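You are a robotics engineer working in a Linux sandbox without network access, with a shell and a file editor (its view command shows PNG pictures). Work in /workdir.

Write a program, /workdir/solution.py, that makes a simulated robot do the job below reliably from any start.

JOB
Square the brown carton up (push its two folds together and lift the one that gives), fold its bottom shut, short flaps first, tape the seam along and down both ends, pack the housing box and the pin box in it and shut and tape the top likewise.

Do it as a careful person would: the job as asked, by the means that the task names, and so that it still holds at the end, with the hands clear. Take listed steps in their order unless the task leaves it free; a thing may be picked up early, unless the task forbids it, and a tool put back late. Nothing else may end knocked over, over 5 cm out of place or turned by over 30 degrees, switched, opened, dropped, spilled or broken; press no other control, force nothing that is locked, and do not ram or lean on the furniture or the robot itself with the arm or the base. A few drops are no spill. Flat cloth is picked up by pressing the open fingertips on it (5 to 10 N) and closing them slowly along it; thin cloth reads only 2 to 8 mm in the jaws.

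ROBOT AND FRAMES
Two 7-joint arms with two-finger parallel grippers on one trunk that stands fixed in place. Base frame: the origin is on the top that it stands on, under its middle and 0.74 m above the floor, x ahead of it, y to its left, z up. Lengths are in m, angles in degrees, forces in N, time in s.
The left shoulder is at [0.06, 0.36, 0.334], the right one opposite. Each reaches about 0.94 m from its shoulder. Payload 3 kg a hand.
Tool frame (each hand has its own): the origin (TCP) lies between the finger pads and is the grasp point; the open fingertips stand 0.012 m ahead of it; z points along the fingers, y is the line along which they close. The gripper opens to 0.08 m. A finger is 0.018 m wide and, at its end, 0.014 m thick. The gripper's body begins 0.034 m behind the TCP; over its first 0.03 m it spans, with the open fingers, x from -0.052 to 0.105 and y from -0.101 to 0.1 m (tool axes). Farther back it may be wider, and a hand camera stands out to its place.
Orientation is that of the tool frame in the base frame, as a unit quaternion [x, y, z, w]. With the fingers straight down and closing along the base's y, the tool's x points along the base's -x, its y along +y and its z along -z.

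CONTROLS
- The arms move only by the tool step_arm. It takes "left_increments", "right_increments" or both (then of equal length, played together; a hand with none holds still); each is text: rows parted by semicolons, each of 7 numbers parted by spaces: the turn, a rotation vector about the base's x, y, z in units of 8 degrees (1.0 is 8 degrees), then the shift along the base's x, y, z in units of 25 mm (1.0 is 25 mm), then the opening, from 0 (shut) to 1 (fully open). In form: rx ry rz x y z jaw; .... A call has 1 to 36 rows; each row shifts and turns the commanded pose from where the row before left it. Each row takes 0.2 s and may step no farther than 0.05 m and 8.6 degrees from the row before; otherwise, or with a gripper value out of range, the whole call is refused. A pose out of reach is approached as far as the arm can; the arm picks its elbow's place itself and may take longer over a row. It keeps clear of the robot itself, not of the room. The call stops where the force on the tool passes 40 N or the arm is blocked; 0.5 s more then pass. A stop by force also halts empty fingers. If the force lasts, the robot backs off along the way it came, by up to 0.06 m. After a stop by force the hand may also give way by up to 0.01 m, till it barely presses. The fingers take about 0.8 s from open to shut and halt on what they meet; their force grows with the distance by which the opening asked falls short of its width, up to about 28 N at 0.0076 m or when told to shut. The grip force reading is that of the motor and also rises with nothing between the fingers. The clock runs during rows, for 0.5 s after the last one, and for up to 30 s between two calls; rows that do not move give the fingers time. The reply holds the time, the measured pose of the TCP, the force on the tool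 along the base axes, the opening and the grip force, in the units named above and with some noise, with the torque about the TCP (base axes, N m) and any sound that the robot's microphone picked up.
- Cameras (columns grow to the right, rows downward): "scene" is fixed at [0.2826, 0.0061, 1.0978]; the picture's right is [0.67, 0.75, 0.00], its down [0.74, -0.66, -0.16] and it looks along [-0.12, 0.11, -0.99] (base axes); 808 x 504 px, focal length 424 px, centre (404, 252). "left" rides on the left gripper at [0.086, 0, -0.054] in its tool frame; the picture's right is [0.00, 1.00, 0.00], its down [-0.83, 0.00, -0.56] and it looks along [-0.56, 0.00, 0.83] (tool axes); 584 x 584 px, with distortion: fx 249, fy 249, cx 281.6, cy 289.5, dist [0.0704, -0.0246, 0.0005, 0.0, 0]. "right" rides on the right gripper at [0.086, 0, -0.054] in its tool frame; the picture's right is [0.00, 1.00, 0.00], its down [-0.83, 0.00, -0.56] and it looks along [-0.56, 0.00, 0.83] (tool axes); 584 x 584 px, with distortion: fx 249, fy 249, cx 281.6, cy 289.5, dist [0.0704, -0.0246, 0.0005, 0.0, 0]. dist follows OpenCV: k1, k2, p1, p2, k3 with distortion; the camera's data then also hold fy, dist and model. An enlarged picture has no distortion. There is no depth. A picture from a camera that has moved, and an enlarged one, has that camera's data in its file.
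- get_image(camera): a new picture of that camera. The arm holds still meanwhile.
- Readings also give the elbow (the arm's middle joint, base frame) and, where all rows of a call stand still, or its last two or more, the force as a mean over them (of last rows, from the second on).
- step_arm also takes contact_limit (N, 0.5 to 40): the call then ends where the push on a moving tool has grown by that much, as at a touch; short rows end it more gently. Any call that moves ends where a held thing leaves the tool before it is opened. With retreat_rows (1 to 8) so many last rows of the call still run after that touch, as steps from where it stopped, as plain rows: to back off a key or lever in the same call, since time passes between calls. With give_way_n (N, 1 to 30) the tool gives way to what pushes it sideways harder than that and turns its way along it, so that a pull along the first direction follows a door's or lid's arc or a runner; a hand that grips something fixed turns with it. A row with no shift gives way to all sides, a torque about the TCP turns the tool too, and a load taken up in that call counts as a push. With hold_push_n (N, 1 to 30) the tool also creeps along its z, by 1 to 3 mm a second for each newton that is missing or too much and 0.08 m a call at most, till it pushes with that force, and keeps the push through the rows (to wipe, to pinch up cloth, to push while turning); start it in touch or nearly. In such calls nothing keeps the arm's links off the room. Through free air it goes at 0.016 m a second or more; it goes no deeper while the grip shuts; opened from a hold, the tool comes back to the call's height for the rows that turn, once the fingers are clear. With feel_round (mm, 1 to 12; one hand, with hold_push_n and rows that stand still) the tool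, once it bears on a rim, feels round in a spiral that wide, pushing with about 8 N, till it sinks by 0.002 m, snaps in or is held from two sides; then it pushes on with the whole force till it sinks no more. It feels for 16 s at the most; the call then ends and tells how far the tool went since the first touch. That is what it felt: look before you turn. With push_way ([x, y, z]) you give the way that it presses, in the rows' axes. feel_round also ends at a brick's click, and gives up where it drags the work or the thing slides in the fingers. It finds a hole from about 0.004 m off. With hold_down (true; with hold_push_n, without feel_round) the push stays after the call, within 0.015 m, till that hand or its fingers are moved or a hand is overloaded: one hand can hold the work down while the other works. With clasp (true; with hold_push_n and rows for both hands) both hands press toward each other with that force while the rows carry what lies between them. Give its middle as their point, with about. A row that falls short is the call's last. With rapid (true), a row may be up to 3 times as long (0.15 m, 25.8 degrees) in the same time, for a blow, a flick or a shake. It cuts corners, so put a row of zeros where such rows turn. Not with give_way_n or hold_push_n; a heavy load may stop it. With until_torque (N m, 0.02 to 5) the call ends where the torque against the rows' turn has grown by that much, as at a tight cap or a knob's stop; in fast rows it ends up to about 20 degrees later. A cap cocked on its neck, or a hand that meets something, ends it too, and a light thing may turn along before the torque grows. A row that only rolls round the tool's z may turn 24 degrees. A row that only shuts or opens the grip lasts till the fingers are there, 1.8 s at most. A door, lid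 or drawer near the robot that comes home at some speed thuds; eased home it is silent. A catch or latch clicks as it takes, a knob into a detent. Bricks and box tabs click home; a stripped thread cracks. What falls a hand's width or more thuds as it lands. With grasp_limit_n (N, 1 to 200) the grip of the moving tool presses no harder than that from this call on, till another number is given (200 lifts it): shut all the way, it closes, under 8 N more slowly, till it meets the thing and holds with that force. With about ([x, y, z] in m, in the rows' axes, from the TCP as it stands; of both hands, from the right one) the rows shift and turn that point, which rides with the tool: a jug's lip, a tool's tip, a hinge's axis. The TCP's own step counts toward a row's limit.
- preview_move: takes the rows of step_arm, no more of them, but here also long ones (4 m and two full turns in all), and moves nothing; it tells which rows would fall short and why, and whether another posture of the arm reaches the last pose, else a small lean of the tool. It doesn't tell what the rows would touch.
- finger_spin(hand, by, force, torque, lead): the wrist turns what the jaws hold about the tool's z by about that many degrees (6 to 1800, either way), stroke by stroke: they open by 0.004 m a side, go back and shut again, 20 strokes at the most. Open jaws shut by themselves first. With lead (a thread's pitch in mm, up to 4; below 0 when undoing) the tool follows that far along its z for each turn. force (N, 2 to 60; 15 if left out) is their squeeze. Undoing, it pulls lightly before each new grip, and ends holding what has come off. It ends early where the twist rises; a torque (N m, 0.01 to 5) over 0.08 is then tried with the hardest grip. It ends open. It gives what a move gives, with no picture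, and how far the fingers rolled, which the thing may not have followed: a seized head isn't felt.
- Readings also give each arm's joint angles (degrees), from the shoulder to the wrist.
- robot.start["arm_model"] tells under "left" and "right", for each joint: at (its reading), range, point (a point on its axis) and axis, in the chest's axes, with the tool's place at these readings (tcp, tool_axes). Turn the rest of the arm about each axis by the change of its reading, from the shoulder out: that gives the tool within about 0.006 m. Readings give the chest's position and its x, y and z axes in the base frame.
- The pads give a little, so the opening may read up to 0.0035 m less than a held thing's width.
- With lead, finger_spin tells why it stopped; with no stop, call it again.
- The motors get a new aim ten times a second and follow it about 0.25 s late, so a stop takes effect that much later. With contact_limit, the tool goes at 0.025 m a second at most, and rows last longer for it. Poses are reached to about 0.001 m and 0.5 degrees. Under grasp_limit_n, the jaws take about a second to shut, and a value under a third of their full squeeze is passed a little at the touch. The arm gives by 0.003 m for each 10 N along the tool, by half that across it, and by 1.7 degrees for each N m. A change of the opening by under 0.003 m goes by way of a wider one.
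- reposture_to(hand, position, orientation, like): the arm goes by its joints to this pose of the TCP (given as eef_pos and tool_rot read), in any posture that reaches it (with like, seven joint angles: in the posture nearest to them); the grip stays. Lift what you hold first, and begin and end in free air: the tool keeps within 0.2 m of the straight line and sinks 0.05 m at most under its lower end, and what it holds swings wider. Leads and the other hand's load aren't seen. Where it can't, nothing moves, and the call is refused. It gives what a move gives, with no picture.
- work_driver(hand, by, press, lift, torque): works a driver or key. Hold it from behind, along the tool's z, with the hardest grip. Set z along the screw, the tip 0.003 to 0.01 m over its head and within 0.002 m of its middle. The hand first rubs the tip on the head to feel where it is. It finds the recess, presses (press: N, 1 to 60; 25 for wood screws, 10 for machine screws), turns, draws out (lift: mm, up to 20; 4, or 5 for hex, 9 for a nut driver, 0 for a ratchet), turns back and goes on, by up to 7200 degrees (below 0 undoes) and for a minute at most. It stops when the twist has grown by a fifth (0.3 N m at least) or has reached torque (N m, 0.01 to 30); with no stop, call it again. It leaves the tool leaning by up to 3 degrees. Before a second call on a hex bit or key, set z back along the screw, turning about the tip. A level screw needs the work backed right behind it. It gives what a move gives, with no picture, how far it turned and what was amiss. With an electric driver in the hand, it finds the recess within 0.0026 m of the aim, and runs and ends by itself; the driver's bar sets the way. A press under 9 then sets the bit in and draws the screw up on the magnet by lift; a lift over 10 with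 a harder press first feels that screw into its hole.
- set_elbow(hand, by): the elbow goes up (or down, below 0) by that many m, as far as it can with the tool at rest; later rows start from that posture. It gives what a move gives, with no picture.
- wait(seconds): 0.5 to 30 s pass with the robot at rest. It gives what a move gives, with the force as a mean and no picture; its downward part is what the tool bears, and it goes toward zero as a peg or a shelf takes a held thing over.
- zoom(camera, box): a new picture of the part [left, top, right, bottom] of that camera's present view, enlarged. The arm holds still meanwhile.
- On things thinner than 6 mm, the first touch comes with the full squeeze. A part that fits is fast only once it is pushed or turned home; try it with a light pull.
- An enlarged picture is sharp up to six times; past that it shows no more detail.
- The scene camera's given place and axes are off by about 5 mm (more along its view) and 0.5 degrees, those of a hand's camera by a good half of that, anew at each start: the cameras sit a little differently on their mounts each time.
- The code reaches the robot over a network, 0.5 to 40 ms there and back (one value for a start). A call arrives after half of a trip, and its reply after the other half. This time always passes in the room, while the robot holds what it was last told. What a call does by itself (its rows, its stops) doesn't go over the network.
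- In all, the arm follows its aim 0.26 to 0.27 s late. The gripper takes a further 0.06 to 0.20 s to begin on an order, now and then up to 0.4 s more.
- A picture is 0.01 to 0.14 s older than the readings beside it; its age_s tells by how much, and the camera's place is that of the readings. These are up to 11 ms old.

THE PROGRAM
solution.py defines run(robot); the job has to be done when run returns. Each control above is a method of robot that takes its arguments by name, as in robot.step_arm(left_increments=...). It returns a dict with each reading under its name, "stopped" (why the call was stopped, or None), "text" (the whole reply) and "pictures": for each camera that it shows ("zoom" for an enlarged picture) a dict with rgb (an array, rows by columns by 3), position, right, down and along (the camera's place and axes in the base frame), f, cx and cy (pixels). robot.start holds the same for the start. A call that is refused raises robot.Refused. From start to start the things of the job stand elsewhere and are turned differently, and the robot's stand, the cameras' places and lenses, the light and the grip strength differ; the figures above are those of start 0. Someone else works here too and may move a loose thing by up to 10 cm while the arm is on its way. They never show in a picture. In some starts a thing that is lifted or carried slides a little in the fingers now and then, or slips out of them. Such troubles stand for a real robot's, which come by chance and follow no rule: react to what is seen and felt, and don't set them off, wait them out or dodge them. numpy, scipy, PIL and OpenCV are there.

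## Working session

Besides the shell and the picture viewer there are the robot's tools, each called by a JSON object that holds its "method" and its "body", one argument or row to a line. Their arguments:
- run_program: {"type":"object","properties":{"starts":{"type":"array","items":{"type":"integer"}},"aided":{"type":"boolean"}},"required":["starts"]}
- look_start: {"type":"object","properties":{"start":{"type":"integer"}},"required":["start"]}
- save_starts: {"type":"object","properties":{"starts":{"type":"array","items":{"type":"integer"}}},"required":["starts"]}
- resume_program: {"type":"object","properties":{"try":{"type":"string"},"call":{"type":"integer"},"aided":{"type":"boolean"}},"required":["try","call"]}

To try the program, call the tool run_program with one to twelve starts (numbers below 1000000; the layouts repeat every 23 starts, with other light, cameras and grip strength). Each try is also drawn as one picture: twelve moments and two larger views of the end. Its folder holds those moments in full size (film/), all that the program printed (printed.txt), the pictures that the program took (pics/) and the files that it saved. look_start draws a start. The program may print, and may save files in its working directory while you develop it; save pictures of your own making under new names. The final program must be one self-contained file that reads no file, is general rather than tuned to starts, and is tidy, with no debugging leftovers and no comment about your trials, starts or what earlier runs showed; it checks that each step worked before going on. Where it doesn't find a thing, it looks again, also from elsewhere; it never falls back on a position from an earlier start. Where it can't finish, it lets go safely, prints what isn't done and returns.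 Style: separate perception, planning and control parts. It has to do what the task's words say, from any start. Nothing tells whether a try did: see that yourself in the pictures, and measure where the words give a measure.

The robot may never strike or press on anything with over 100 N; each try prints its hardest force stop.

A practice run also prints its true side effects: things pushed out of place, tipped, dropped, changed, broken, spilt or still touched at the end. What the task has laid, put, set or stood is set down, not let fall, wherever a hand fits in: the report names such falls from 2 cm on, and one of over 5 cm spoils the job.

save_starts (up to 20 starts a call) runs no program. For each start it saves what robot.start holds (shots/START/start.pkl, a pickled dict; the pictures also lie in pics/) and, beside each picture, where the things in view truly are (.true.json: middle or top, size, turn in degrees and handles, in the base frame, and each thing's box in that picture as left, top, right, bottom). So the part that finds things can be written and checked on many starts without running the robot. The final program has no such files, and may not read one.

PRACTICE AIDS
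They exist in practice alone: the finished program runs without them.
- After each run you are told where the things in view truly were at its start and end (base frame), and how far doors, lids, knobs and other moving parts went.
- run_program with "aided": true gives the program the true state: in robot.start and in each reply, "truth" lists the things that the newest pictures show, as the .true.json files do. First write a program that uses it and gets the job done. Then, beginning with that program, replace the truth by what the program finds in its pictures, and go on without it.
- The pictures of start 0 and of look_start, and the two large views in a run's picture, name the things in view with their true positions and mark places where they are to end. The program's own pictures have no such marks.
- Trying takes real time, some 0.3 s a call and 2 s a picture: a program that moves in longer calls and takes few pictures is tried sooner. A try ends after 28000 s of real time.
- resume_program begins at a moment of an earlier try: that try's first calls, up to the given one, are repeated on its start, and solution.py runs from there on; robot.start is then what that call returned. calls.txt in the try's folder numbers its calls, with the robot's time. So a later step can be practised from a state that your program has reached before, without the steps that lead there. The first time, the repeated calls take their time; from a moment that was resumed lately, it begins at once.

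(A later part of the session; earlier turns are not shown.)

```bash
cd /workdir; cat src/a_base.py src/b_shapes.py
```

```text
"""Square up a flat carton, tape its bottom, pack two boxes into it and tape its top.

Parts, in this order: geometry, the robot's body, the things' shapes, perception,
planning, control, and the job itself. Lengths are in m, angles in degrees, and
poses are 4 x 4 matrices in the base frame.
"""
import itertools
import re
from contextlib import contextmanager, suppress
from dataclasses import dataclass, field, replace

import cv2
import numpy as np
from scipy.ndimage import map_coordinates
from scipy.spatial.transform import Rotation


class Trouble(Exception):
    """A step has not worked."""


class Blocked(Trouble):
    """A move could not be made as planned. What the hand holds is still in it."""


class Slipped(Trouble):
    """A held thing has left the fingers."""


# ======================================================================================
# Geometry
# ======================================================================================

X, Y, Z = np.eye(3)
MIRROR = np.diag([1.0, -1.0, 1.0, 1.0])


def vec(*values):
    return np.array(values, float)


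def cos(angle):
    return np.cos(np.radians(angle))


def sin(angle):
    return np.sin(np.radians(angle))


def wrap(angle, period=360):
    return (angle + period / 2) % period - period / 2


def turn(axis, angle):
    return Rotation.from_rotvec(np.asarray(axis) * np.radians(angle)).as_matrix()


def axes(z, x):
    """The orientation whose z points along z and whose x is nearest to x."""
    z = z / np.linalg.norm(z)
    x = x - z * (x @ z)
    x = x / np.linalg.norm(x)
    return np.column_stack([x, np.cross(z, x), z])


def pose(place=(0, 0, 0), rotation=np.eye(3)):
    result = np.eye(4)
    result[:3, :3], result[:3, 3] = rotation, place
    return result


def flat_pose(x, y, yaw):
    return pose((x, y, 0), turn(Z, yaw))


def yaw_of(frame):
    return np.degrees(np.arctan2(frame[1, 0], frame[0, 0]))


def moved(frame, shift):
    return pose(shift) @ frame


def carry_points(frame, points):
    return np.asarray(points) @ frame[:3, :3].T + frame[:3, 3]


def mirrored(frame, side):
    """The frame itself for the left side (+1), its mirror image for the right (-1)."""
    return frame if side > 0 else MIRROR @ frame @ MIRROR


def difference(start, end):
    """Shift and rotation vector (degrees) that lead from one pose to another."""
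    spin = Rotation.from_matrix(end[:3, :3] @ start[:3, :3].T).as_rotvec(degrees=True)
    return end[:3, 3] - start[:3, 3], spin


def steps_between(start, end, stride, swing):
    shift, spin = difference(start, end)
    return max(1, int(np.ceil(max(np.linalg.norm(shift) / stride, np.linalg.norm(spin) / swing) - 1e-6)))


def subdivide(way, stride, swing):
    poses = [way[0]]
    for start, end in zip(way, way[1:]):
        shift, spin = difference(start, end)
        count = steps_between(start, end, stride, swing)
        for part in np.arange(1, count + 1) / count:
            poses.append(pose(start[:3, 3] + shift * part, turn(spin, part) @ start[:3, :3]))
    return poses


def cuboid(low, high):
    return np.array(list(itertools.product(*zip(low, high))), float)


# ======================================================================================
# The robot's body
# ======================================================================================

LEFT, RIGHT = 1, -1                      # an arm is named by its side; -arm is the other one
ARM_NAME = {LEFT: "left", RIGHT: "right"}
SHOULDER = vec(0.06, -0.36, 0.334)       # of the right arm; the left one is its mirror image
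JOINT_LOW = vec(-164, -99, -164, 6, -164, -33, -209)
JOINT_HIGH = vec(164, 99, 164, 174, 164, 179, 119)
UPPER_ARM, ELBOW_STEP, FOREARM, WRIST_STEP, TOOL_LENGTH = 0.316, 0.0825, 0.384, 0.088, 0.207
REST = vec(0, -40, 0, 100, 0, 80, -20)   # high above the table, out of the other arm's way
JAW_SPAN, FINGER_TIP, FINGER_THICKNESS, FINGER_HALF_WIDTH = 0.08, 0.012, 0.014, 0.009

# Spheres (x, y, z, radius) that cover the hand (tool frame) and the fixed parts (base frame).
HAND_SPHERES = np.array([[0, y, -0.066, 0.034] for y in (-0.068, -0.034, 0, 0.034, 0.068)]
                        + [[0.088, 0, -0.058, 0.02], [0.055, 0, -0.07, 0.014], [-0.04, 0, -0.064, 0.02]]
                        + [[0, y, -0.012, 0.014] for y in (-0.045, 0, 0.045)])
BASE_SPHERES = np.array([[x, y, z, r] for y in (-0.36, 0.36) for x, z, r in (
    (0.06, 0.05, 0.094), (0.06, 0.12, 0.088), (0.06, 0.19, 0.056), (0.06, 0.26, 0.056), (-0.02, 0.06, 0.08))])
POST_SPHERES = np.array([[0, 0, 0.03, 0.055], [0, 0, 0.08, 0.055], [0.03, 0, 0.14, 0.035],
                         [-0.03, 0, 0.14, 0.04], [-0.09, 0, 0.14, 0.04], [-0.15, 0, 0.95, 0.1]]
                        + [[0.018 - 0.24 * z, 0, z, 0.03] for z in np.arange(0.18, 0.9, 0.04)])
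WEB, ELBOW, FORE, WRIST, HAND, LOAD = 5, 7, 9, 14, 20, 31      # where these parts begin in an arm's list of spheres
NO_LOAD = np.zeros((0, 4))


def _about(axis, radians):
    i, j = (axis + 1) % 3, (axis + 2) % 3
    result = np.zeros(np.shape(radians) + (3, 3))
    result[..., axis, axis] = 1
    result[..., i, i] = result[..., j, j] = np.cos(radians)
    result[..., j, i] = np.sin(radians)
    result[..., i, j] = -result[..., j, i]
    return result


class Chain:
    """The right arm's links for one posture or for an array of postures."""

    def __init__(self, joints):
        angles = np.radians(np.asarray(joints, float))
        self.turns = [_about(2, angles[..., 0])]
        for i in range(1, 7):
            self.turns.append(self.turns[-1] @ _about(1 if i % 2 else 2, angles[..., i]))
        upper, fore, wrist = self.turns[2], self.turns[3], self.turns[5]
        self.elbow = SHOULDER + upper[..., 2] * UPPER_ARM + upper[..., 0] * ELBOW_STEP
        self.wrist = self.elbow - fore[..., 0] * ELBOW_STEP + fore[..., 2] * FOREARM
        self.flange = self.wrist - wrist[..., 0] * WRIST_STEP
        self.tcp = self.flange + wrist[..., 2] * TOOL_LENGTH
        self.axes = np.stack([r[..., 1 if i % 2 else 2] for i, r in enumerate(self.turns)], -2)

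    def jacobian(self):
        shoulder = np.broadcast_to(SHOULDER, self.tcp.shape)
        pivots = np.stack([shoulder] * 3 + [self.elbow, self.wrist, self.wrist, self.flange], -2)
        shifts = np.cross(self.axes, self.tcp[..., None, :] - pivots)
        return np.concatenate([shifts, 0.3 * self.axes], -1).swapaxes(-1, -2)


def tool_pose(arm, joints):
    chain = Chain(joints)
    return mirrored(pose(chain.tcp, chain.turns[6]), -arm)


def arm_spheres(arm, joints, load=NO_LOAD):
    """Centres and radii of the spheres that cover an arm, its hand and what the hand holds."""
    chain = Chain(joints)
    _, lift, upper, bend, fore, side, roll = np.moveaxis(chain.axes, -2, 0)
    links = ([(SHOULDER + lift * d, 0.065) for d in (0.06, -0.06)]
             + [(SHOULDER + upper * d, 0.06) for d in (0.1, 0.17, 0.24)]
             + [(SHOULDER + upper * 0.075 + lift * d, 0.058) for d in (0.045, -0.045)]
             + [(chain.elbow + bend * d, 0.062) for d in (0.05, -0.05)]
             + [(chain.wrist - fore * d + side * s, r) for d, s, r in (
                 (0.31, 0, 0.06), (0.23, 0, 0.06), (0.17, 0.05, 0.045), (0.12, 0.08, 0.035),
                 (0.06, 0.08, 0.04), (0, 0.075, 0.052), (0, 0, 0.055))]
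             + [(chain.flange + roll * d, 0.047) for d in (-0.04, 0.01, 0.06, 0.09)])
    flip = vec(1, -arm, 1)
    held = np.vstack([HAND_SPHERES, load])
    on_tool = chain.tcp[..., None, :] + (held[:, :3] * flip) @ chain.turns[6].swapaxes(-1, -2)
    centres = np.concatenate([np.stack([c for c, _ in links], -2), on_tool], -2)
    return centres * flip, np.r_[[r for _, r in links], held[:, 3]]


def joint_margin(joints):
    return np.minimum(joints - JOINT_LOW, JOINT_HIGH - joints).min(-1)


def postures(arm, tool, spacing=10):
    """Postures that reach a pose, about `spacing` degrees apart (closed form over the last joint)."""
    tool = mirrored(tool, -arm)
    q7 = np.radians(np.arange(JOINT_LOW[6], JOINT_HIGH[6], 0.5))
    r6 = tool[:3, :3] @ _about(2, -q7)
    wrist = tool[:3, 3] - tool[:3, 2] * TOOL_LENGTH + r6[..., 0] * WRIST_STEP - SHOULDER
    upper, fore = np.hypot(UPPER_ARM, ELBOW_STEP), np.hypot(FOREARM, ELBOW_STEP)
    found = []
    with np.errstate(invalid="ignore", divide="ignore"):
        q4 = (np.arccos(((wrist ** 2).sum(1) - upper ** 2 - fore ** 2) / (2 * upper * fore))
              + np.arctan2(ELBOW_STEP, UPPER_ARM) + np.arctan2(ELBOW_STEP, FOREARM))
        across = ELBOW_STEP * (np.cos(q4) - 1) - UPPER_ARM * np.sin(q4)
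        along = ELBOW_STEP * np.sin(q4) + UPPER_ARM * np.cos(q4) + FOREARM
        w6 = np.einsum("nji,nj->ni", r6, wrist)
        for bend, lean in itertools.product((1, -1), repeat=2):
            q6 = np.arctan2(-w6[:, 0], w6[:, 2]) + bend * np.arccos(along / np.hypot(w6[:, 0], w6[:, 2]))
            r5 = r6 @ _about(1, -q6)
            w5 = np.einsum("nji,nj->ni", r5, wrist)
            q5 = np.arctan2(-w5[:, 1] / across, w5[:, 0] / across)
            r3 = r5 @ _about(2, -q5) @ _about(1, -q4)
            q1 = np.arctan2(lean * r3[:, 1, 2], lean * r3[:, 0, 2])
            q2 = lean * np.arccos(np.clip(r3[:, 2, 2], -1, 1))
            q3 = np.arctan2(lean * r3[:, 2, 1], -lean * r3[:, 2, 0])
            q6 = (q6 + np.pi / 2) % (2 * np.pi) - np.pi / 2
            last = None
            joints = np.degrees(np.c_[q1, q2, q3, q4, q5, q6, q7])
            for candidate in joints[joint_margin(joints) > 3]:
                if last is None or np.abs(candidate - last).max() > spacing:
                    found.append(candidate)
                    last = candidate
    return np.reshape(found, (-1, 7))


def follow(arm, starts, poses):
    """How the arm tracks poses from each start posture: joint paths and the worst pose errors."""
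    joints, path, worst = np.array(starts, float), [], 0
    for target in poses:
        target = mirrored(target, -arm)
        for _ in range(2):
            chain = Chain(joints)
            jacobian, off = chain.jacobian(), target[:3, :3] @ chain.turns[6].swapaxes(-1, -2)
            twist = (off - off.swapaxes(-1, -2))[:, [2, 0, 1], [1, 2, 0]]
            error = np.c_[target[:3, 3] - chain.tcp, 0.15 * twist]
            gram = jacobian @ jacobian.swapaxes(-1, -2) + 2e-5 * np.eye(6)
            step = np.degrees(jacobian.swapaxes(-1, -2) @ np.linalg.solve(gram, error[..., None]))[..., 0]
            joints = joints + step / np.maximum(1, np.abs(step).max(1, keepdims=True) / 8)
        path.append(joints)
        worst = np.maximum(worst, np.linalg.norm(error, axis=1))
    return np.stack(path, 1), worst
# ======================================================================================
# The things' shapes: each is a list of convex solids, given by their corners
# ======================================================================================

GUN, CARTON = "tape gun", "carton"

LENGTH, WIDTH, BOARD, FLAP = 0.24, 0.17, 0.004, 0.086      # the carton, between its hinges
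SHORT_HINGE, LONG_HINGE = 0.047, 0.0505                     # from the walls' middle
OPEN_END, SHUT_END = LONG_HINGE + FLAP, LONG_HINGE + BOARD
UPRIGHT_MIDDLE = SHUT_END - 0.002                           # the shut bottom gives a little
SHORT_FLAPS, LONG_FLAPS = ("+y", "-y"), ("+x", "-x")
SPRUNG, CREASED = 46, 95                                    # where a flap rests once folded level, and once pinched
FOLDED = 35                                                 # a flap bent less than this has not been down

BOX_SIZE = {"housing box": vec(0.125, 0.054, 0.03), "pin box": vec(0.085, 0.056, 0.04)}
BOX_COLOUR = {"housing box": "blue", "pin box": "green"}

LEAFLET_WIDTH, LEAFLET_HEIGHT, LEAFLET_LEAN = 0.42, 0.3, 28

# The gun's frame: x toward its nose, z up as it lies, the origin at half its thickness.
GUN_HALF_THICKNESS = 0.029
ROLLER, ROLLER_RADIUS = vec(0.1415, -0.049, 0), 0.012
ROLL, ROLL_RADIUS = vec(0.0375, 0.011, 0), 0.0535
HANDLE = cuboid((-0.152, -0.026, -0.015), (-0.018, -0.004, 0.015))
GUN_SPHERES = np.array([[x, -0.015, 0, 0.02] for x in (-0.135, -0.1, -0.07)]
                       + [[*ROLL + 0.028 * vec(cos(a), sin(a), 0), 0.031] for a in range(0, 360, 60)]
                       + [[0.1, -0.03, 0, 0.03], [*ROLLER, 0.025]])


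def tube_section(opening):
    """Hinges (y, z) of the carton on its long wall: near fold, foot, far fold, shoulder."""
    rise = WIDTH * vec(cos(opening), sin(opening))
    near, foot = vec(-LENGTH / 2, BOARD), vec(LENGTH / 2, BOARD)
    return np.array([near, foot, foot + rise, near + rise])


def tube_shape(opening, side):
    """The carton on its long wall, with the fold that gives on the given side."""
    hinges, slant = tube_section(opening), vec(sin(opening), -cos(opening)) / 4
    outward = BOARD * np.array([(0, -1), slant, (0, 1), -slant])
    corners = np.vstack([hinges + outward, np.roll(hinges, -1, 0) + outward])
    return [np.array([[x, side * y, z] for x in (-OPEN_END, OPEN_END) for y, z in corners])]


@dataclass
class Carton:
    """The carton on end. Its seam runs along its y, and `bends` are those of the upper flaps."""
    x: float
    y: float
    yaw: float
    middle: float                        # height of the walls' middle
    shear: float = 0.0
    bends: dict = field(default_factory=lambda: dict.fromkeys(SHORT_FLAPS + LONG_FLAPS, 0.0))

    @property
    def frame(self):
        return flat_pose(self.x, self.y, self.yaw)

    @property
    def top(self):
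        return self.middle + SHUT_END

    @property
    def shut(self):
        return replace(self, bends=dict.fromkeys(self.bends, 90.0))

    def hinge(self, flap):
        """A flap's hinge in the carton's frame: x runs along it, y points into the carton."""
        sign, across = (1 if flap[0] == "+" else -1), turn(Z, self.shear) @ X
        if flap in SHORT_FLAPS:
            return pose(sign * Y * LENGTH / 2 + Z * (self.middle + SHORT_HINGE), axes(Z, -sign * across))
        return pose(sign * across * WIDTH / 2 + Z * (self.middle + LONG_HINGE), axes(Z, sign * Y))

    def boards(self):
        """The four walls, then the four upper flaps: each as a frame and its corners in that frame."""
        walls, flaps = [], []
        for flap, bend in self.bends.items():
            hinge = self.frame @ self.hinge(flap)
            half = (WIDTH if flap in SHORT_FLAPS else LENGTH) / 2
            walls.append((hinge, cuboid((-half, -BOARD, -hinge[2, 3]), (half, 0, 0))))
            flaps.append((hinge @ pose(rotation=turn(X, -bend)), cuboid((0.002 - half, -BOARD, 0), (half - 0.002, 0, FLAP))))
        return walls + flaps

    def shape(self):
        solids = [carry_points(*board) for board in self.boards()]
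        return [np.vstack(solids[:4])] + solids[4:]


def box_shape(size):
    return [cuboid(size * (-0.5, -0.5, 0), size * (0.5, 0.5, 1))]


def gun_shape():
    rim = [ROLL + ROLL_RADIUS * vec(cos(a), sin(a), 0) + Z * z for a in range(0, 360, 15) for z in (-0.024, 0.024)]
    return [HANDLE, np.array(rim)]
```

```bash
cd /workdir; cat src/d_plan.py src/e_ways.py
```

```text
# ======================================================================================
# Planning: room to move
# ======================================================================================

ARM_GAP = 0.022                          # the robot keeps its arms this far apart
FOOT_GAP = 0.016                         # and this far from their feet, though not what they hold
SHOULDER_GAP, BULGE_GAP = 0.012, 0.028   # and a wrist, and the forearm's bulge, this far from the shoulder
FINE = (0.008, 2.5)                      # shift and turn between the poses at which a way is tried


@dataclass
class Block:
    """A box that the arms keep clear of."""
    frame: np.ndarray
    half: np.ndarray

    @classmethod
    def around(cls, frame, points):
        low, high = np.min(points, 0), np.max(points, 0)
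        return cls(frame @ pose((low + high) / 2), (high - low) / 2)

    def gaps(self, centres, radii):
        beyond = np.abs((centres - self.frame[:3, 3]) @ self.frame[:3, :3]) - self.half
        return np.linalg.norm(np.maximum(beyond, 0), axis=-1) + np.minimum(beyond.max(-1), 0) - radii


def sphere_gap(centres, radii, others, other_radii):
    squares = ((centres ** 2).sum(-1)[..., None] + (others ** 2).sum(-1)[..., None, :]
               - 2 * centres @ others.swapaxes(-1, -2))
    return (np.sqrt(np.maximum(squares, 0)) - radii[:, None] - other_radii).min((-1, -2))


@dataclass
class Room:
    """Where the arms are, what they hold and what stands about."""
    joints: dict
    loads: dict = field(default_factory=lambda: {LEFT: NO_LOAD, RIGHT: NO_LOAD})
    blocks: dict = field(default_factory=dict)

    def with_arm(self, arm, joints):
        """The same room with an arm in another posture, or in several at once."""
        return replace(self, joints={**self.joints, arm: joints})

    def blockers(self, camera):
        """Spheres (x, y, z, radius) of all that may stand in a camera's view."""
        spheres = [BASE_SPHERES + (0, 0, 0, FOOT_GAP), POST_SPHERES[POST_SPHERES[:, 2] < 0.9]]
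        for arm, joints in self.joints.items():
            own = np.column_stack(arm_spheres(arm, joints, self.loads[arm]))
            spheres.append(np.delete(own, [HAND + 5, HAND + 6], 0) if camera == arm else own)
        return np.vstack(spheres) + (0, 0, 0, 0.006)

    def clearance(self, arm, joints, touch=()):
        """The least gap in each posture. The hand and its load may touch what `touch` names."""
        centres, radii = arm_spheres(arm, joints, self.loads[arm])

        def part(first, last=None):
            return centres[..., first:last, :], radii[first:last]

        def limbs(name):
            return part(0, HAND if name in touch else None)

        low, low_radii = limbs("table")
        index = np.arange(len(radii))
        foot_margin = FOOT_GAP * (index < LOAD)
        shoulder_margin = np.where(index <= WRIST, BULGE_GAP, SHOULDER_GAP) * (index < LOAD)
        other, other_radii = arm_spheres(-arm, np.atleast_2d(self.joints[-arm]), self.loads[-arm])
        other_radii = np.tile(other_radii + ARM_GAP * (np.arange(len(other_radii)) < LOAD), len(other))
        gaps = [(low[..., 2] - low_radii).min(-1),
                sphere_gap(*part(2), POST_SPHERES[:, :3], POST_SPHERES[:, 3]),
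                sphere_gap(centres[..., ELBOW:, :], (radii + foot_margin)[ELBOW:], BASE_SPHERES[:, :3], BASE_SPHERES[:, 3]),
                sphere_gap(centres[..., WRIST - 2:, :], (radii + shoulder_margin)[WRIST - 2:], *part(0, WEB)),
                sphere_gap(*part(HAND), *part(WEB, ELBOW)),
                sphere_gap(*part(HAND), *part(FORE, WRIST)),
                sphere_gap(centres, radii - ARM_GAP * (index >= LOAD), other.reshape(-1, 3), other_radii)]
        gaps += [block.gaps(*limbs(name)).min(-1) for name, blocks in self.blocks.items() for block in blocks]
        return np.min(gaps, 0)


@dataclass
class Option:
    """One way, followed from one posture. A score of 1 is roomy, below 0 it cannot be done."""
    score: float
    way: list
    path: np.ndarray


def options(room, arm, way, touch=(), starts=None, spacing=12):
    """Rates a way for every posture that it can begin in."""
    if starts is None:
        starts = postures(arm, way[0], spacing)
        starts = starts[room.clearance(arm, starts, touch) > -0.005] if len(starts) else starts
    if not len(starts):
        return []
    paths, errors = follow(arm, starts, subdivide(way, *FINE))
    samples = paths[:, ::-3]
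    dexterity = np.linalg.svd(Chain(samples).jacobian(), compute_uv=False)[..., -1].min(1)
    scores = np.min([joint_margin(paths).min(1) / 16, room.clearance(arm, samples, touch).min(1) / 0.03,
                     (dexterity - 0.005) / 0.025, 1.5 - errors / 0.004], 0)
    return sorted((Option(score, way, path) for score, path in zip(scores, paths)), key=lambda o: -o.score)


def best_score(room, arm, ways, touch):
    return max((option.score for way in ways for option in options(room, arm, way, touch)), default=-1)


def ranked(room, arm, found):
    """Workable options, the roomy ones that begin near the present posture first."""
    def merit(option):
        return min(option.score, 0.9) - 0.0008 * np.abs(option.path[0] - room.joints[arm]).sum()
    return sorted((option for option in found if option.score > 0), key=merit, reverse=True)


def paired(room, ways, touch):
    """The best option of each arm's ways, which both go together till the shorter one ends, or None."""
    legs = min(len(choice[0]) for choice in ways.values())
    common = {arm: len(subdivide(choice[0][:legs], *FINE)) for arm, choice in ways.items()}

    def score(pair):
        left, right = (pair[arm].path[common[arm] - 1::-10] for arm in (LEFT, RIGHT))
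        gaps = room.with_arm(RIGHT, right).clearance(LEFT, left, touch)
        return min(0.9, gaps.min() / 0.03, *(option.score for option in pair.values()))

    found = [ranked(room, arm, [option for way in choice for option in
                                options(room.with_arm(-arm, REST), arm, way, touch, spacing=8)])[:8]
             for arm, choice in ways.items()]
    best = max((dict(zip(ways, pair)) for pair in itertools.product(*found)), key=score, default=None)
    return best if best and score(best) > 0 else None


def route(room, arm, goal, seed=0):
    """Postures that lead to the goal in straight joint moves, with all the room there is, or None."""
    for margin in (0.03, 0.018, 0.01, 0.005):
        if path := _grow_trees(room, arm, goal, margin, np.random.default_rng(seed)):
            return path
    return None


def _grow_trees(room, arm, goal, margin, random):
    """Grows a random tree from each end till they see each other, and cuts the path's corners."""
    ends = np.array([room.joints[arm], goal])
    end_gaps = room.clearance(arm, ends) - 0.003

    def free_part(a, b):
        """The postures on the line from a to b, as far as they are clear, and whether that is all."""
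        line = np.linspace(a, b, int(np.abs(a - b).max() / 2.5) + 2)
        away = np.maximum(np.abs(line[:, None] - ends).max(-1) - 4, 0)
        clear = room.clearance(arm, line) >= np.minimum(margin, (end_gaps + 0.0008 * away).min(1))
        return (line, True) if clear.all() else (line[:max(clear.argmin() - 1, 0)], False)

    def extend(tree, lure):
        branch = tree[np.linalg.norm(np.array([branch[-1] for branch in tree]) - lure, axis=1).argmin()]
        line, whole = free_part(branch[-1], lure)
        if len(line) < 2:
            return None, False
        tree.append(branch + [line[-1]])
        return tree[-1], whole

    if free_part(*ends)[1]:
        return [goal]
    trees = [[[ends[0]]], [[ends[1]]]]
    for i in range(1200):
        own, other = trees[i % 2], trees[1 - i % 2]
        lure = own[random.integers(len(own))][-1] + random.normal(0, random.uniform(5, 35), 7)
        branch, _ = extend(own, np.clip(lure, JOINT_LOW + 5, JOINT_HIGH - 5))
        reply, met = extend(other, branch[-1]) if branch else (None, False)
        if met:
            path = (branch + reply[-2::-1])[::-1 if i % 2 else 1]
            for _ in range(80):
                first, last = np.sort(random.integers(0, len(path), 2))
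                if last > first + 1 and free_part(path[first], path[last])[1]:
                    path = path[:first + 1] + path[last:]
            return path[1:]
    return None
# ======================================================================================
# Planning: the ways of the tool
# ======================================================================================

OFF_CENTRE = 0.026                       # the hand with its camera is centred this far from the tool
HOVER = 0.016                            # from this height on, a held thing is lowered by feel
CREASE_JAWS = 0.07
TAIL = 0.047                             # the tape runs this far down the ends


def hand_down(place, camera_side):
    return pose(place, axes(-Z, camera_side))


def raised(tool, height):
    return moved(tool, Z * height)


def box_ways(frame, size, goal, height, narrow=False):
    """Ways to take a box by its long sides and set it on a goal: look, grip, lift, bring, lower, leave.

    Where it is `narrow`, it is the hand with its camera that is centred on the goal. Deep down
    there, the box is set on one edge, so that the wrist stays over the flaps.
    """
    ways, grip = [], hand_down((0.04 - size[0] / 2, 0, size[2] - 0.006), X)
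    tilts = (8, -8) if narrow and goal[2, 3] < 0.02 else (0,)
    for flip, goal_flip, tilt in itertools.product((0, 180), (0, 180), tilts):
        pick, tilted = frame @ flat_pose(0, 0, flip) @ grip, pose(Z * size[1] / 2 * sin(abs(tilt)), turn(X, tilt))
        put = goal @ tilted @ flat_pose(0, 0, goal_flip) @ (hand_down((-OFF_CENTRE, 0, grip[2, 3]), X) if narrow else grip)
        over = raised(put, height - goal[2, 3])
        ways.append([raised(pick, 0.14), pick, raised(pick, height), over, put, raised(over, 0.03)])
    return ways


def drag_way(press, frames, lift=0.07):
    """The tool comes down on a thing at `press` (in the thing's frame) and takes it through the frames."""
    tools = [frame @ press for frame in frames]
    return [raised(tools[0], lift), *tools, raised(tools[-1], lift)]


def align_ways(arm, side, frames):
    """One of two shut hands on the flat carton. They take it through the frames and don't turn themselves."""
    spots = [carry_points(frame, vec(0.04, arm * 0.15 - side * 0.03, 0))[:2] for frame in frames]
    return [drag_way(press_pose(0, 0, 3 * BOARD, yaw), [pose((*spot, 0)) for spot in spots]) for yaw in (90, 270)]


def slid(opening):
    """The tube is slid toward the middle of the table while its far fold rises."""
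    return Y * 0.06 * np.clip((opening - 30) / 50, 0, 1)


def stop_pose(opening, squeeze):
    """The hand that backs the near fold, in the frame of a tube whose far fold is on the left.

    It draws back as the wall beside it rises, till its body bears on that wall.
    """
    height = 0.014 + 0.03 * np.clip((opening - 55) / 30, 0, 1)
    back = FINGER_HALF_WIDTH
    if opening > 30:
        back = max(back, 0.052 + (BOARD - (height + 0.03) * cos(opening)) / sin(opening))
    return hand_down(vec(0.02, -LENGTH / 2 - back + squeeze, height) + slid(opening), -Y)


def lift_pose(opening, squeeze):
    """The shut hand that lifts the far fold, in the same frame. It swings round as the fold rises."""
    lean, swing = 33, 80 * np.clip((opening - 15) / 65, 0, 1)
    to_wrist = X * cos(swing) - Y * sin(swing)
    rotation = axes(-to_wrist * sin(lean) - Z * cos(lean), -to_wrist)
    y, z = tube_section(opening)[2] + (BOARD * sin(opening) - squeeze - 0.002 * cos(opening), 0.002)
    beside = 0.012 * cos(swing) + FINGER_HALF_WIDTH / cos(lean) * sin(swing)
    place = vec(0.046 - 0.014 * cos(swing) + 0.016 * sin(swing), y + beside, max(z, 0.0136))
    return pose(place - rotation[:, 2] * 0.004 + slid(opening), rotation)


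def clasp_pose(arm, centre, roll, lean, lean_to=0, gap=0.0):
    """Shut fingertips on an end wall, opposite `centre` (a pose).

    The wrist leans off the wall's normal, forward (`lean_to` 0) or upward (90). At roll 0
    the camera is on top, and a positive roll brings the carton's front end up.
    """
    toward = vec(cos(lean_to), 0, sin(lean_to))
    rotation = turn(np.cross(toward, Y), lean) @ axes(Y, Z) @ turn(Z, -roll)
    normal = rotation[1]
    corner = (FINGER_HALF_WIDTH * abs(normal[0]) + FINGER_THICKNESS * abs(normal[1])) / normal[2]
    place = -Y * (LENGTH / 2 + BOARD + gap) - rotation[:, 2] * (FINGER_TIP + corner)
    return centre @ mirrored(pose(place, rotation), -arm)


def on_flap(radius, bend):
    """A point of a flap's outer face, in its hinge's frame."""
    return turn(X, -bend) @ vec(0, -BOARD, radius)


def edge_ways(carton, flap, bends):
    """The shut fingertips ride on the flap's free edge and lead it round its hinge.

    The hand fits between the upright long flaps only lengthwise and beside their middle.
    """
    hinge = carton.frame @ carton.hinge(flap)
    if flap in SHORT_FLAPS:
        hands = [hand_down(-camera * OFF_CENTRE - Y * 0.005, camera) for camera in (X, -X)]
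    else:
        hands = [hand_down(X * along - Y * 0.003, -Y) for along in (0, 0.04, -0.04)]
    lag = Y * 0.004 / 90 * (flap in LONG_FLAPS)
    return [[hinge @ moved(hand, on_flap(FLAP, bend) + Z * FINGER_TIP - lag * bend) for bend in bends] for hand in hands]


def crease_ways(carton, flap):
    """One open finger takes a sprung short flap down inside, while the other passes outside."""
    hinge = carton.frame @ carton.hinge(flap)
    points = [on_flap(0.062, bend) - Y * (CREASE_JAWS / 2 + FINGER_THICKNESS) for bend in range(40, 91, 10)]
    points += [on_flap(0.048, bend) - Y * CREASE_JAWS / 2 for bend in (102, 114, 126, 138)]
    return [[hinge @ hand_down(point - camera * OFF_CENTRE + Z * FINGER_TIP, camera) for point in points]
            for camera in (X, -X)]


def press_pose(x, y, top, yaw, lean=0, lean_to=Y):
    """Fingertips on a thing's top, the camera `yaw` from +y, the wrist leaning toward `lean_to`."""
    rotation = turn(np.cross(Z, lean_to), lean) @ turn(Z, yaw) @ axes(-Z, Y)
    corner = np.abs(rotation[2, :2]) @ (FINGER_HALF_WIDTH, FINGER_THICKNESS)
    return pose(vec(x, y, top + corner) - rotation[:, 2] * FINGER_TIP, rotation)


def hold_spots():
    """Distance from the seam and height over the top of a spot near a long flap's edge, as that is shut."""
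    spots = [on_flap(0.072, bend) for bend in np.linspace(SPRUNG, 90, 10)]
    return [(WIDTH / 2 - spot[1], spot[2] - BOARD) for spot in spots]


def hold_ways(carton):
    """Open fingers astride the seam take a spot of each long flap down. The spots lie `stagger` before and behind y.

    With its camera underneath (0), the hand can't lean as far as with the camera on top.
    """
    ways = []
    hands = [(0, 0, 0), (0, 0, 180), (0.007, 15, 0), (0.007, 15, 180), (0.007, 25, 0), (0.016, 25, 0), (0.016, 30, 180)]
    for (stagger, lean, camera), y in itertools.product(hands, (-0.025, -0.05, -0.075)):
        skews = [(np.degrees(np.arctan2(stagger, aside)), height) for aside, height in hold_spots()]
        way = [carton.frame @ press_pose(0, y, carton.top + height, skew + camera, lean, turn(Z, skew) @ Y) for skew, height in skews]
        ways.append([raised(way[-1], 0.09), raised(way[0], 0.02), *way])
    return ways


def backstop_ways(carton):
    """Open fingers come down from high up on the taped end of the carton, behind the gun."""
    presses = [carton.frame @ press_pose(x, y, carton.top, yaw, lean, -X) for x, y in ((-0.04, 0.04), (-0.015, 0.07))
               for yaw, lean in ((0, 0), (180, 0), (90, 20), (270, 20), (270, 30))]
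    return [[moved(press, start), press] for press in presses for start in ((0, 0, 0.2), (-0.035, 0, 0.2), (0, -0.05, 0.2))]


def gun_grip(lean=13):
    """The tool in the gun's frame, next to the roll. The camera's mount lies on the handle, so the gun cannot tip."""
    return pose((-0.034, -0.015, -0.009), axes(vec(sin(lean), 0, -cos(lean)), -X))


def gun_way(frame):
    """Down to the lying gun's handle."""
    pick = raised(frame, GUN_HALF_THICKNESS) @ gun_grip()
    return [raised(pick, 0.052), pick]


def gun_pose(y, z, slope):
    """The upright gun in the carton's frame: its roller at (y, z), its handle `slope` up from +y."""
    rotation = axes(X, -Y * cos(slope) - Z * sin(slope))
    return pose(vec(0, y, z) - rotation @ ROLLER, rotation)


def tape_legs(carton, grip):
    """The tool's way for each leg of a run of tape, from the +y end to the -y end."""
    def leg(*stations):
        stations = np.array(stations, float) + (0, carton.top, 0)
        fine = [stations[0]]
        for start, end in zip(stations, stations[1:]):
            fine += list(np.linspace(start, end, int(abs(end[2] - start[2]) / 3) + 2)[1:])
        return [carton.frame @ gun_pose(*station) @ grip for station in fine]

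    edge, r = LENGTH / 2 + BOARD, ROLLER_RADIUS
    wall = edge + r
    return {"near": leg((wall + 0.02, -TAIL, 47), (wall + 0.008, -TAIL, 47)),
            "up": leg((wall, -TAIL, 47), (wall, -0.02, 47), (wall, 0, 54)),
            "over": leg((wall, 0, 54), (wall, r, 57), (edge + 0.004, r + 0.006, 60), (edge - 0.003, r + 0.006, 62)),
            "lock": leg((edge - 0.003, r, 62), (edge - 0.03, r, 66)),
            "along": leg((edge - 0.03, r, 66), (0.02 - edge, r, 136)),
            "end": leg((0.02 - edge, r, 136), (0.007 - edge, r, 137)),
            "round": leg((0.007 - edge, r, 137), (-edge, r + 0.005, 138), (-wall, r, 140), (-wall - 0.004, -0.004, 141)),
            "down": leg((-wall, -0.004, 141), (-wall, -TAIL, 141)),
            "cut": leg((-wall, -TAIL, 141), (-wall, -TAIL, 133), (-wall - 0.004, -TAIL, 125)),
            "away": leg((-wall - 0.004, -TAIL, 125), (-wall - 0.025, -TAIL + 0.01, 125))}


def gun_load(grip):
    return np.c_[carry_points(np.linalg.inv(grip), GUN_SPHERES[:, :3]), GUN_SPHERES[:, 3]]


@dataclass
class TapePlan:
    gun: Option
    holder: Option
    backstop: Option

    @property
    def score(self):
        scores = [min(option.score, 1) for option in (self.gun, self.holder, self.backstop)]
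        return min(scores) + 0.05 * np.mean(scores)


def plan_taping(room, arm, carton, grip):
    """Postures for the gun's arm, and for the other one as it holds the carton at each end, or None."""
    legs = tape_legs(carton, grip)
    room = Room({**room.joints, -arm: REST}, {arm: gun_load(grip), -arm: NO_LOAD},
                {**room.blocks, CARTON: [Block.around(*board) for board in carton.shut.boards()]})
    way = sum(legs.values(), [])
    counts = np.cumsum([len(subdivide(leg, *FINE)) - 1 for leg in legs.values()])
    locked, at_end = (counts[list(legs).index(name)] for name in ("lock", "along"))

    guns = [gun for gun in options(room, arm, way, (CARTON,), spacing=4) if gun.score > 0]
    if not guns:
        return None
    holders, backstops = ([option for way in ways for option in options(room, -arm, way, (CARTON,)) if option.score > 0]
                          for ways in (hold_ways(carton), backstop_ways(carton)))

    def beside(helpers, gun_path):
        def scores(joints):
            return np.minimum(room.with_arm(arm, gun_path[::-6]).clearance(-arm, joints, (CARTON,)) / 0.03, 1)

        at_work = np.minimum(scores(np.array([helper.path[-1] for helper in helpers])), [helper.score for helper in helpers])
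        return max((replace(helpers[i], score=min(at_work[i], scores(np.linspace(*helpers[i].path[[0, -1]], 8)).min()))
                    for i in np.argsort(-at_work, kind="stable")[:40]), key=lambda helper: helper.score)

    plans = [TapePlan(gun, beside(holders, gun.path[:locked + 3]), beside(backstops, gun.path[at_end:]))
             for gun in guns[:8] if holders and backstops]
    return max(plans, key=lambda plan: plan.score, default=None)
```

```bash
cd /workdir; cat src/f_control.py src/g_bench.py
```

```text
# ======================================================================================
# Control
# ======================================================================================

class Rig:
    """The robot's controls in terms of poses. It keeps the arms of its room up to date."""

    def __init__(self, robot):
        self.robot, self.readings, self.sounds = robot, {}, []
        self.room = Room({})
        self._note(robot.start)
        self.jaws = dict.fromkeys(ARM_NAME, JAW_SPAN)
        self.corrections = {}            # of the hands' cameras

    def _note(self, reply):
        self.readings.update(reply)
        self.room.joints.update({arm: np.array(self._read(arm, "joint angles")) for arm in ARM_NAME})
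        for line in reply.get("text", "").splitlines():
            if line.startswith("heard"):
                self.sounds += re.findall("rip|snap", line)
        return reply

    def _read(self, arm, name):
        return self.readings[f"{ARM_NAME[arm]}_{name}"]

    def _judge(self, reply, exact=True):
        """Whether a call has ended at a touch that was asked for. Other stops are troubles."""
        stop = self._note(reply)["stopped"]
        if stop and "held thing left" in stop:
            raise Slipped("a thing slipped out of the fingers")
        if stop and "as much as was asked" not in stop:
            raise Blocked(stop)
        if exact and "out of reach" in reply["text"]:
            raise Blocked("an arm fell short of its aim")
        return bool(stop)

    def tool(self, arm):
        return pose(self._read(arm, "eef_pos"), Rotation.from_quat(self._read(arm, "tool_rot")).as_matrix())

    def force(self, arm):
        return np.array(self._read(arm, "contact_force"))

    def opening(self, arm):
        return self._read(arm, "opening")

    def view(self, arm=None):
        """A new view from a hand's camera, or from the scene camera."""
        camera = ARM_NAME.get(arm, "scene")
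        picture = self._note(self.robot.get_image(camera=camera))["pictures"][camera]
        return View(picture, self.room.blockers(arm), self.corrections.get(arm, pose()))

    def play(self, ways, stride=0.02, swing=5, rest=1, exact=True, **manner):
        """Shifts and turns each hand as its way does, from wherever it is aimed now."""
        rows = {arm: [] for arm in ways}
        for leg in range(max(map(len, ways.values())) - 1):
            ends = {arm: [way[min(leg + i, len(way) - 1)] for i in (0, 1)] for arm, way in ways.items()}
            count = max(steps_between(*pair, stride, swing) for pair in ends.values())
            for arm, pair in ends.items():
                shift, spin = difference(*pair)
                rows[arm] += [np.r_[spin / 8, shift / 0.025] / count] * count
        for arm in ways:
            rows[arm] = [" ".join(f"{value:.5f}" for value in (*row, self.jaws[arm] / JAW_SPAN))
                         for row in rows[arm] + [np.zeros(6)] * rest]
        for first in range(0, max(map(len, rows.values())), 36):
            increments = {f"{ARM_NAME[arm]}_increments": "; ".join(rows[arm][first:first + 36]) for arm in ways}
            try:
                if self._judge(self.robot.step_arm(**increments, **manner), exact):
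                    return True
            except self.robot.Refused as refusal:
                raise Blocked(f"a move was refused: {refusal}") from refusal
        return False

    def go(self, ways, **manner):
        """Leads each hand from where it is through the poses of its way."""
        return self.play({arm: [self.tool(arm), *way] for arm, way in ways.items()}, **manner)

    def shift(self, arm, by, **manner):
        return self.go({arm: [moved(self.tool(arm), by)]}, **manner)

    def feel(self, arm, by, force=2.5, stride=0.002):
        """Creeps along a shift till the tool touches something; tells whether it has."""
        return self.shift(arm, by, stride=stride, contact_limit=force)

    def bear(self, arm, direction, force, way=None, rest=8, **manner):
        """Pushes in a direction with a steady force, at rest or along a way."""
        self.play({arm: way or [self.tool(arm)]}, rest=rest, hold_push_n=force,
                  push_way=[float(value) for value in direction], **manner)

    def set_jaws(self, jaws, rest=4):
        self.jaws.update(jaws)
        self.go({arm: [] for arm in jaws}, rest=rest)

    def travel(self, arm, goal):
        """Takes an arm to a posture, round whatever is in the way."""
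        for attempt in range(10):
            for corner in route(self.room, arm, goal, seed=attempt) or ():
                if not self._swing(arm, corner, 20 if attempt else 55):
                    break
            there = steps_between(self.tool(arm), tool_pose(arm, goal), 0.02, 5) == 1
            if np.abs(self.room.joints[arm] - goal).max() < (25 if there else 12):
                return
        raise Blocked(f"the {ARM_NAME[arm]} arm found no way")

    def _swing(self, arm, goal, most):
        """A straight joint move in pieces; tells whether the arm has kept to it.

        Where a piece is refused, the tool alone is led a little on.
        """
        start = self.room.joints[arm]
        for joints in np.linspace(start, goal, int(np.ceil((np.abs(goal - start).max() - 0.3) / most)) + 1)[1:]:
            tool = tool_pose(arm, joints)
            try:
                self._judge(self.robot.reposture_to(
                    hand=ARM_NAME[arm], position=tool[:3, 3].tolist(), like=joints.tolist(),
                    orientation=Rotation.from_matrix(tool[:3, :3]).as_quat().tolist()))
            except self.robot.Refused:
                line = np.linspace(self.room.joints[arm], joints, 6)[1:]
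                self.go({arm: [tool_pose(arm, q) for q in line if np.abs(q - self.room.joints[arm]).max() <= 20]}, exact=False)
                return False
            if np.abs(self.room.joints[arm] - joints).max() > 20:
                return False
        return True

    def begin(self, arm, ways, touch=()):
        """Takes an arm to the beginning of the best of the ways, and returns that way."""
        found = [option for way in ways for option in options(self.room, arm, way, touch)]
        for option in ranked(self.room, arm, found)[:4]:
            if route(self.room, arm, option.path[0]):
                self.travel(arm, option.path[0])
                return option.way
        raise Blocked(f"the {ARM_NAME[arm]} arm cannot get at it")

    def onward(self, arm, ways, touch):
        """The best of the ways for an arm to go on from where it is, or None."""
        here, starts = self.tool(arm), self.room.joints[arm][None]
        found = ranked(self.room, arm, [option for way in ways for option in options(self.room, arm, [here, *way], touch, starts)])
        return found[0].way[1:] if found else None

    def begin_both(self, ways, touch):
        """Likewise for both arms, each with its own list of ways."""
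        pair = paired(self.room, ways, touch)
        if not pair:
            raise Blocked("the arms cannot both get at it")
        self.rest(list(pair)[1])
        for arm, option in pair.items():
            self.travel(arm, option.path[0])
        return {arm: option.way for arm, option in pair.items()}

    def rest(self, *arms):
        for arm in arms:
            self.travel(arm, REST)
# ======================================================================================
# The job: keeping track of the things
# ======================================================================================

GUN_EXTENT = cuboid((-0.154, -0.063, 0), (0.154, 0.063, 2 * GUN_HALF_THICKNESS))
FLAT_EXTENT = cuboid((-OPEN_END, -(LENGTH + WIDTH) / 2, 0), (OPEN_END, (LENGTH + WIDTH) / 2, 3 * BOARD))


class Bench:
    """Knows where the things are, and looks for them."""

    def __init__(self, rig):
        self.rig, self.room = rig, rig.room
        self.frames = {}                 # of the boxes, the gun and the flat carton
        self.sizes = dict(BOX_SIZE)      # as each box lies
        self.side = None                 # of the fold that gives; the tape gun lies there too
        self.tube, self.opening = None, 0.0
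        self.carton = None

    def put(self, name, frame):
        extent = {GUN: GUN_EXTENT, CARTON: FLAT_EXTENT}[name] if name not in self.sizes else box_shape(self.sizes[name])[0]
        self.frames[name] = frame
        self.room.blocks[name] = [Block.around(frame, extent)]

    def put_tube(self, frame, opening):
        self.tube, self.opening = frame, opening
        self.room.blocks[CARTON] = [Block.around(frame, tube_shape(opening, self.side)[0])]

    def put_carton(self, carton):
        self.carton = carton
        self.room.blocks[CARTON] = [Block.around(*board) for board in carton.boards()]

    def view_from(self, arm, tools):
        self.rig.begin(arm, [[tool] for tool in tools])
        return self.rig.view(arm)

    def view_over(self, arm, place, height):
        sides = [turn(Z, yaw) @ X for yaw in range(0, 360, 45)]
        return self.view_from(arm, [hand_down(vec(*place[:2], height) + 0.02 * side, side) for side in sides])

    def overviews(self, arm):
        """A view ahead, and one over the arm's own side of the table."""
        return [self.view_from(arm, [hand_down((0.32, arm * 0.13, 0.52), -X)]),
                self.view_from(arm, [hand_down((0.27, arm * 0.36, 0.48), X)])]

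    # ---- what lies on the table

    def pick_out(self, name, views, floor=0.0):
        """Notes where a thing is if one of the views shows it well, and tells whether one does."""
        def best(find, *details):
            return max((find(view, *details) for view in views), key=lambda m: m.agreement * m.visible)

        if name in self.sizes:
            lies = [self.sizes[name]] + [BOX_SIZE[name][order] for order in ([0, 1, 2], [0, 2, 1], [1, 2, 0])]
            match = first_good(best(find_box, BOX_COLOUR[name], size, floor) for size in lies)
        else:
            match = best(find_gun if name == GUN else find_flat_carton)
        if not match.good(0.6):
            return False
        if name in self.sizes:
            self.sizes[name] = match.size
        self.put(name, raised(flat_pose(*match.values), floor))
        return True

    def search(self, name):
        """Looks for a thing from place after place."""
        self.rig.rest(LEFT, RIGHT)
        if self.pick_out(name, [self.rig.view()]):
            return
        for arm in ARM_NAME:
            for place in ((0.2, 0), (0.25, arm * 0.3), (0.2, arm * 0.6), (0, arm * 0.6), (0.45, arm * 0.3)):
                if self.pick_out(name, [self.view_over(arm, place, 0.47)]):
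                    return
            self.rig.rest(arm)
        raise Trouble(f"the {name} is nowhere to be seen")

    def survey(self):
        views = [view for arm in ARM_NAME for view in self.overviews(arm)]
        if leaflet := find_leaflet(views[::2]):
            frame, first, last = leaflet
            self.room.blocks["leaflet"] = [Block.around(frame, cuboid((-0.008, first, 0), (0.05, last, LEAFLET_HEIGHT)))]
        for name in (*BOX_SIZE, GUN, CARTON):
            if not self.pick_out(name, views):
                self.search(name)
        self.side = LEFT if sum(giving_side(view, self.frames[CARTON]) for view in views) > 0 else RIGHT

    def true_camera(self, arm):
        """Looks at a box with the hand turned one way and the opposite way. The box lies half way between."""
        name = min(BOX_SIZE, key=lambda name: np.linalg.norm(self.frames[name][:2, 3] - (0.25, 0)))
        self.rig.rest(-arm)
        for _ in range(3):
            box, seen = self.frames[name][:3, 3], []
            places = [box + part * (vec(0.3, 0, 0) - box) for part in (0.3, 0.6)]
            ways = [[hand_down(place + Z * 0.3, turn(Z, yaw + by) @ (place - box)) for by in (-90, 0, 90)][::order]
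                    for place in places for yaw in (0, 180) for order in (1, -1)]
            for part in np.array_split(self.rig.begin(arm, ways), [1]):
                self.rig.go({arm: part}, swing=8, rest=3)
                view = self.rig.view(arm)
                if not self.pick_out(name, [view]):
                    self.search(name)
                    break
                seen.append(self.frames[name][:3, 3])
            if len(seen) == 2 and np.linalg.norm(seen[1] - seen[0]) < 0.035:
                self.rig.corrections[arm] = camera_correction(view, seen[1], np.mean(seen, 0))
                return
        raise Trouble(f"the {name} is not seen twice in one place")

    def look_at(self, arm, name):
        if not self.pick_out(name, [self.view_over(arm, self.frames[name][:2, 3] + (0.03, 0), 0.36)]):
            self.search(name)
        return self.frames[name]

    def approach(self, arm, name, ways_for, touch):
        """Brings a hand over a thing, looks at it from there, and returns the way for where it is.

        There is no way (None) if it is not where it was thought to be.
        """
        self.rig.begin(arm, ways_for(self.frames[name]), touch)
        if not self.pick_out(name, [self.rig.view(arm)], self.frames[name][2, 3]):
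            self.search(name)
            return None
        here = self.rig.tool(arm)
        return self.rig.onward(arm, [way for way in ways_for(self.frames[name]) if steps_between(here, way[0], 0.025, 12) == 1], touch)

    # ---- the carton

    def find_tube(self):
        """Looks at the carton on its long wall, and tells how far it is open."""
        arm, middle = -self.side, carry_points(self.tube, tube_shape(self.opening, self.side)[0].mean(0))
        for height in (0.39, 0.5):
            tools = [hand_down((x, middle[1] + y, height), X) for x in (0.33, 0.37) for y in (0, arm * 0.04)]
            match = fit_tube(self.view_from(arm, tools), self.tube, self.side, self.opening)
            if match.good():
                self.put_tube(flat_pose(*match.values[:3]), match.values[3])
                return self.opening
        raise Trouble("the carton is not to be seen")

    def find_carton(self, doubts=(), arm=None):
        """Looks at the standing carton from above, and returns the view."""
        arm = arm or -self.side
        self.rig.rest(-arm)
        for above in (0.17, 0.28):
            view = self.view_over(arm, (self.carton.x, self.carton.y), self.carton.middle + OPEN_END + above)
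            carton, match = fit_carton(view, self.carton, doubts)
            if match.good():
                self.put_carton(carton)
                return view
        raise Trouble("the carton is not to be seen")

    def packed(self, name, floor):
        """Whether a box lies in the carton's middle, clear of where the short flaps swing."""
        view, carton = self.find_carton(), self.carton
        match = find_box(view, BOX_COLOUR[name], self.sizes[name], floor)
        frame = raised(flat_pose(*match.values), floor)
        corners = carry_points(np.linalg.inv(carton.frame) @ frame, box_shape(self.sizes[name])[0])
        reach = np.abs(corners).max(0)
        if match.good(0.5, 0.4) and reach[0] < WIDTH / 2 + 0.015 and reach[1] < LENGTH / 2:
            self.put(name, frame)
            return reach[1] < LENGTH / 2 - FLAP + 0.008
        return False

    def taped(self):
        """Whether tape lies along the whole seam and down both ends."""
        if not seam_taped(self.find_carton(), self.carton):
            return False
        for end in (self.side, -self.side):
            self.rig.rest(end)
            place = vec(0, end * 0.15, self.carton.top + 0.08)
            tools = [self.carton.frame @ hand_down(place, turn(Z, yaw) @ Y * end) for yaw in (0, 25, -25)]
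            if not end_taped(self.view_from(-end, tools), self.carton, end):
                return False
        return True
```

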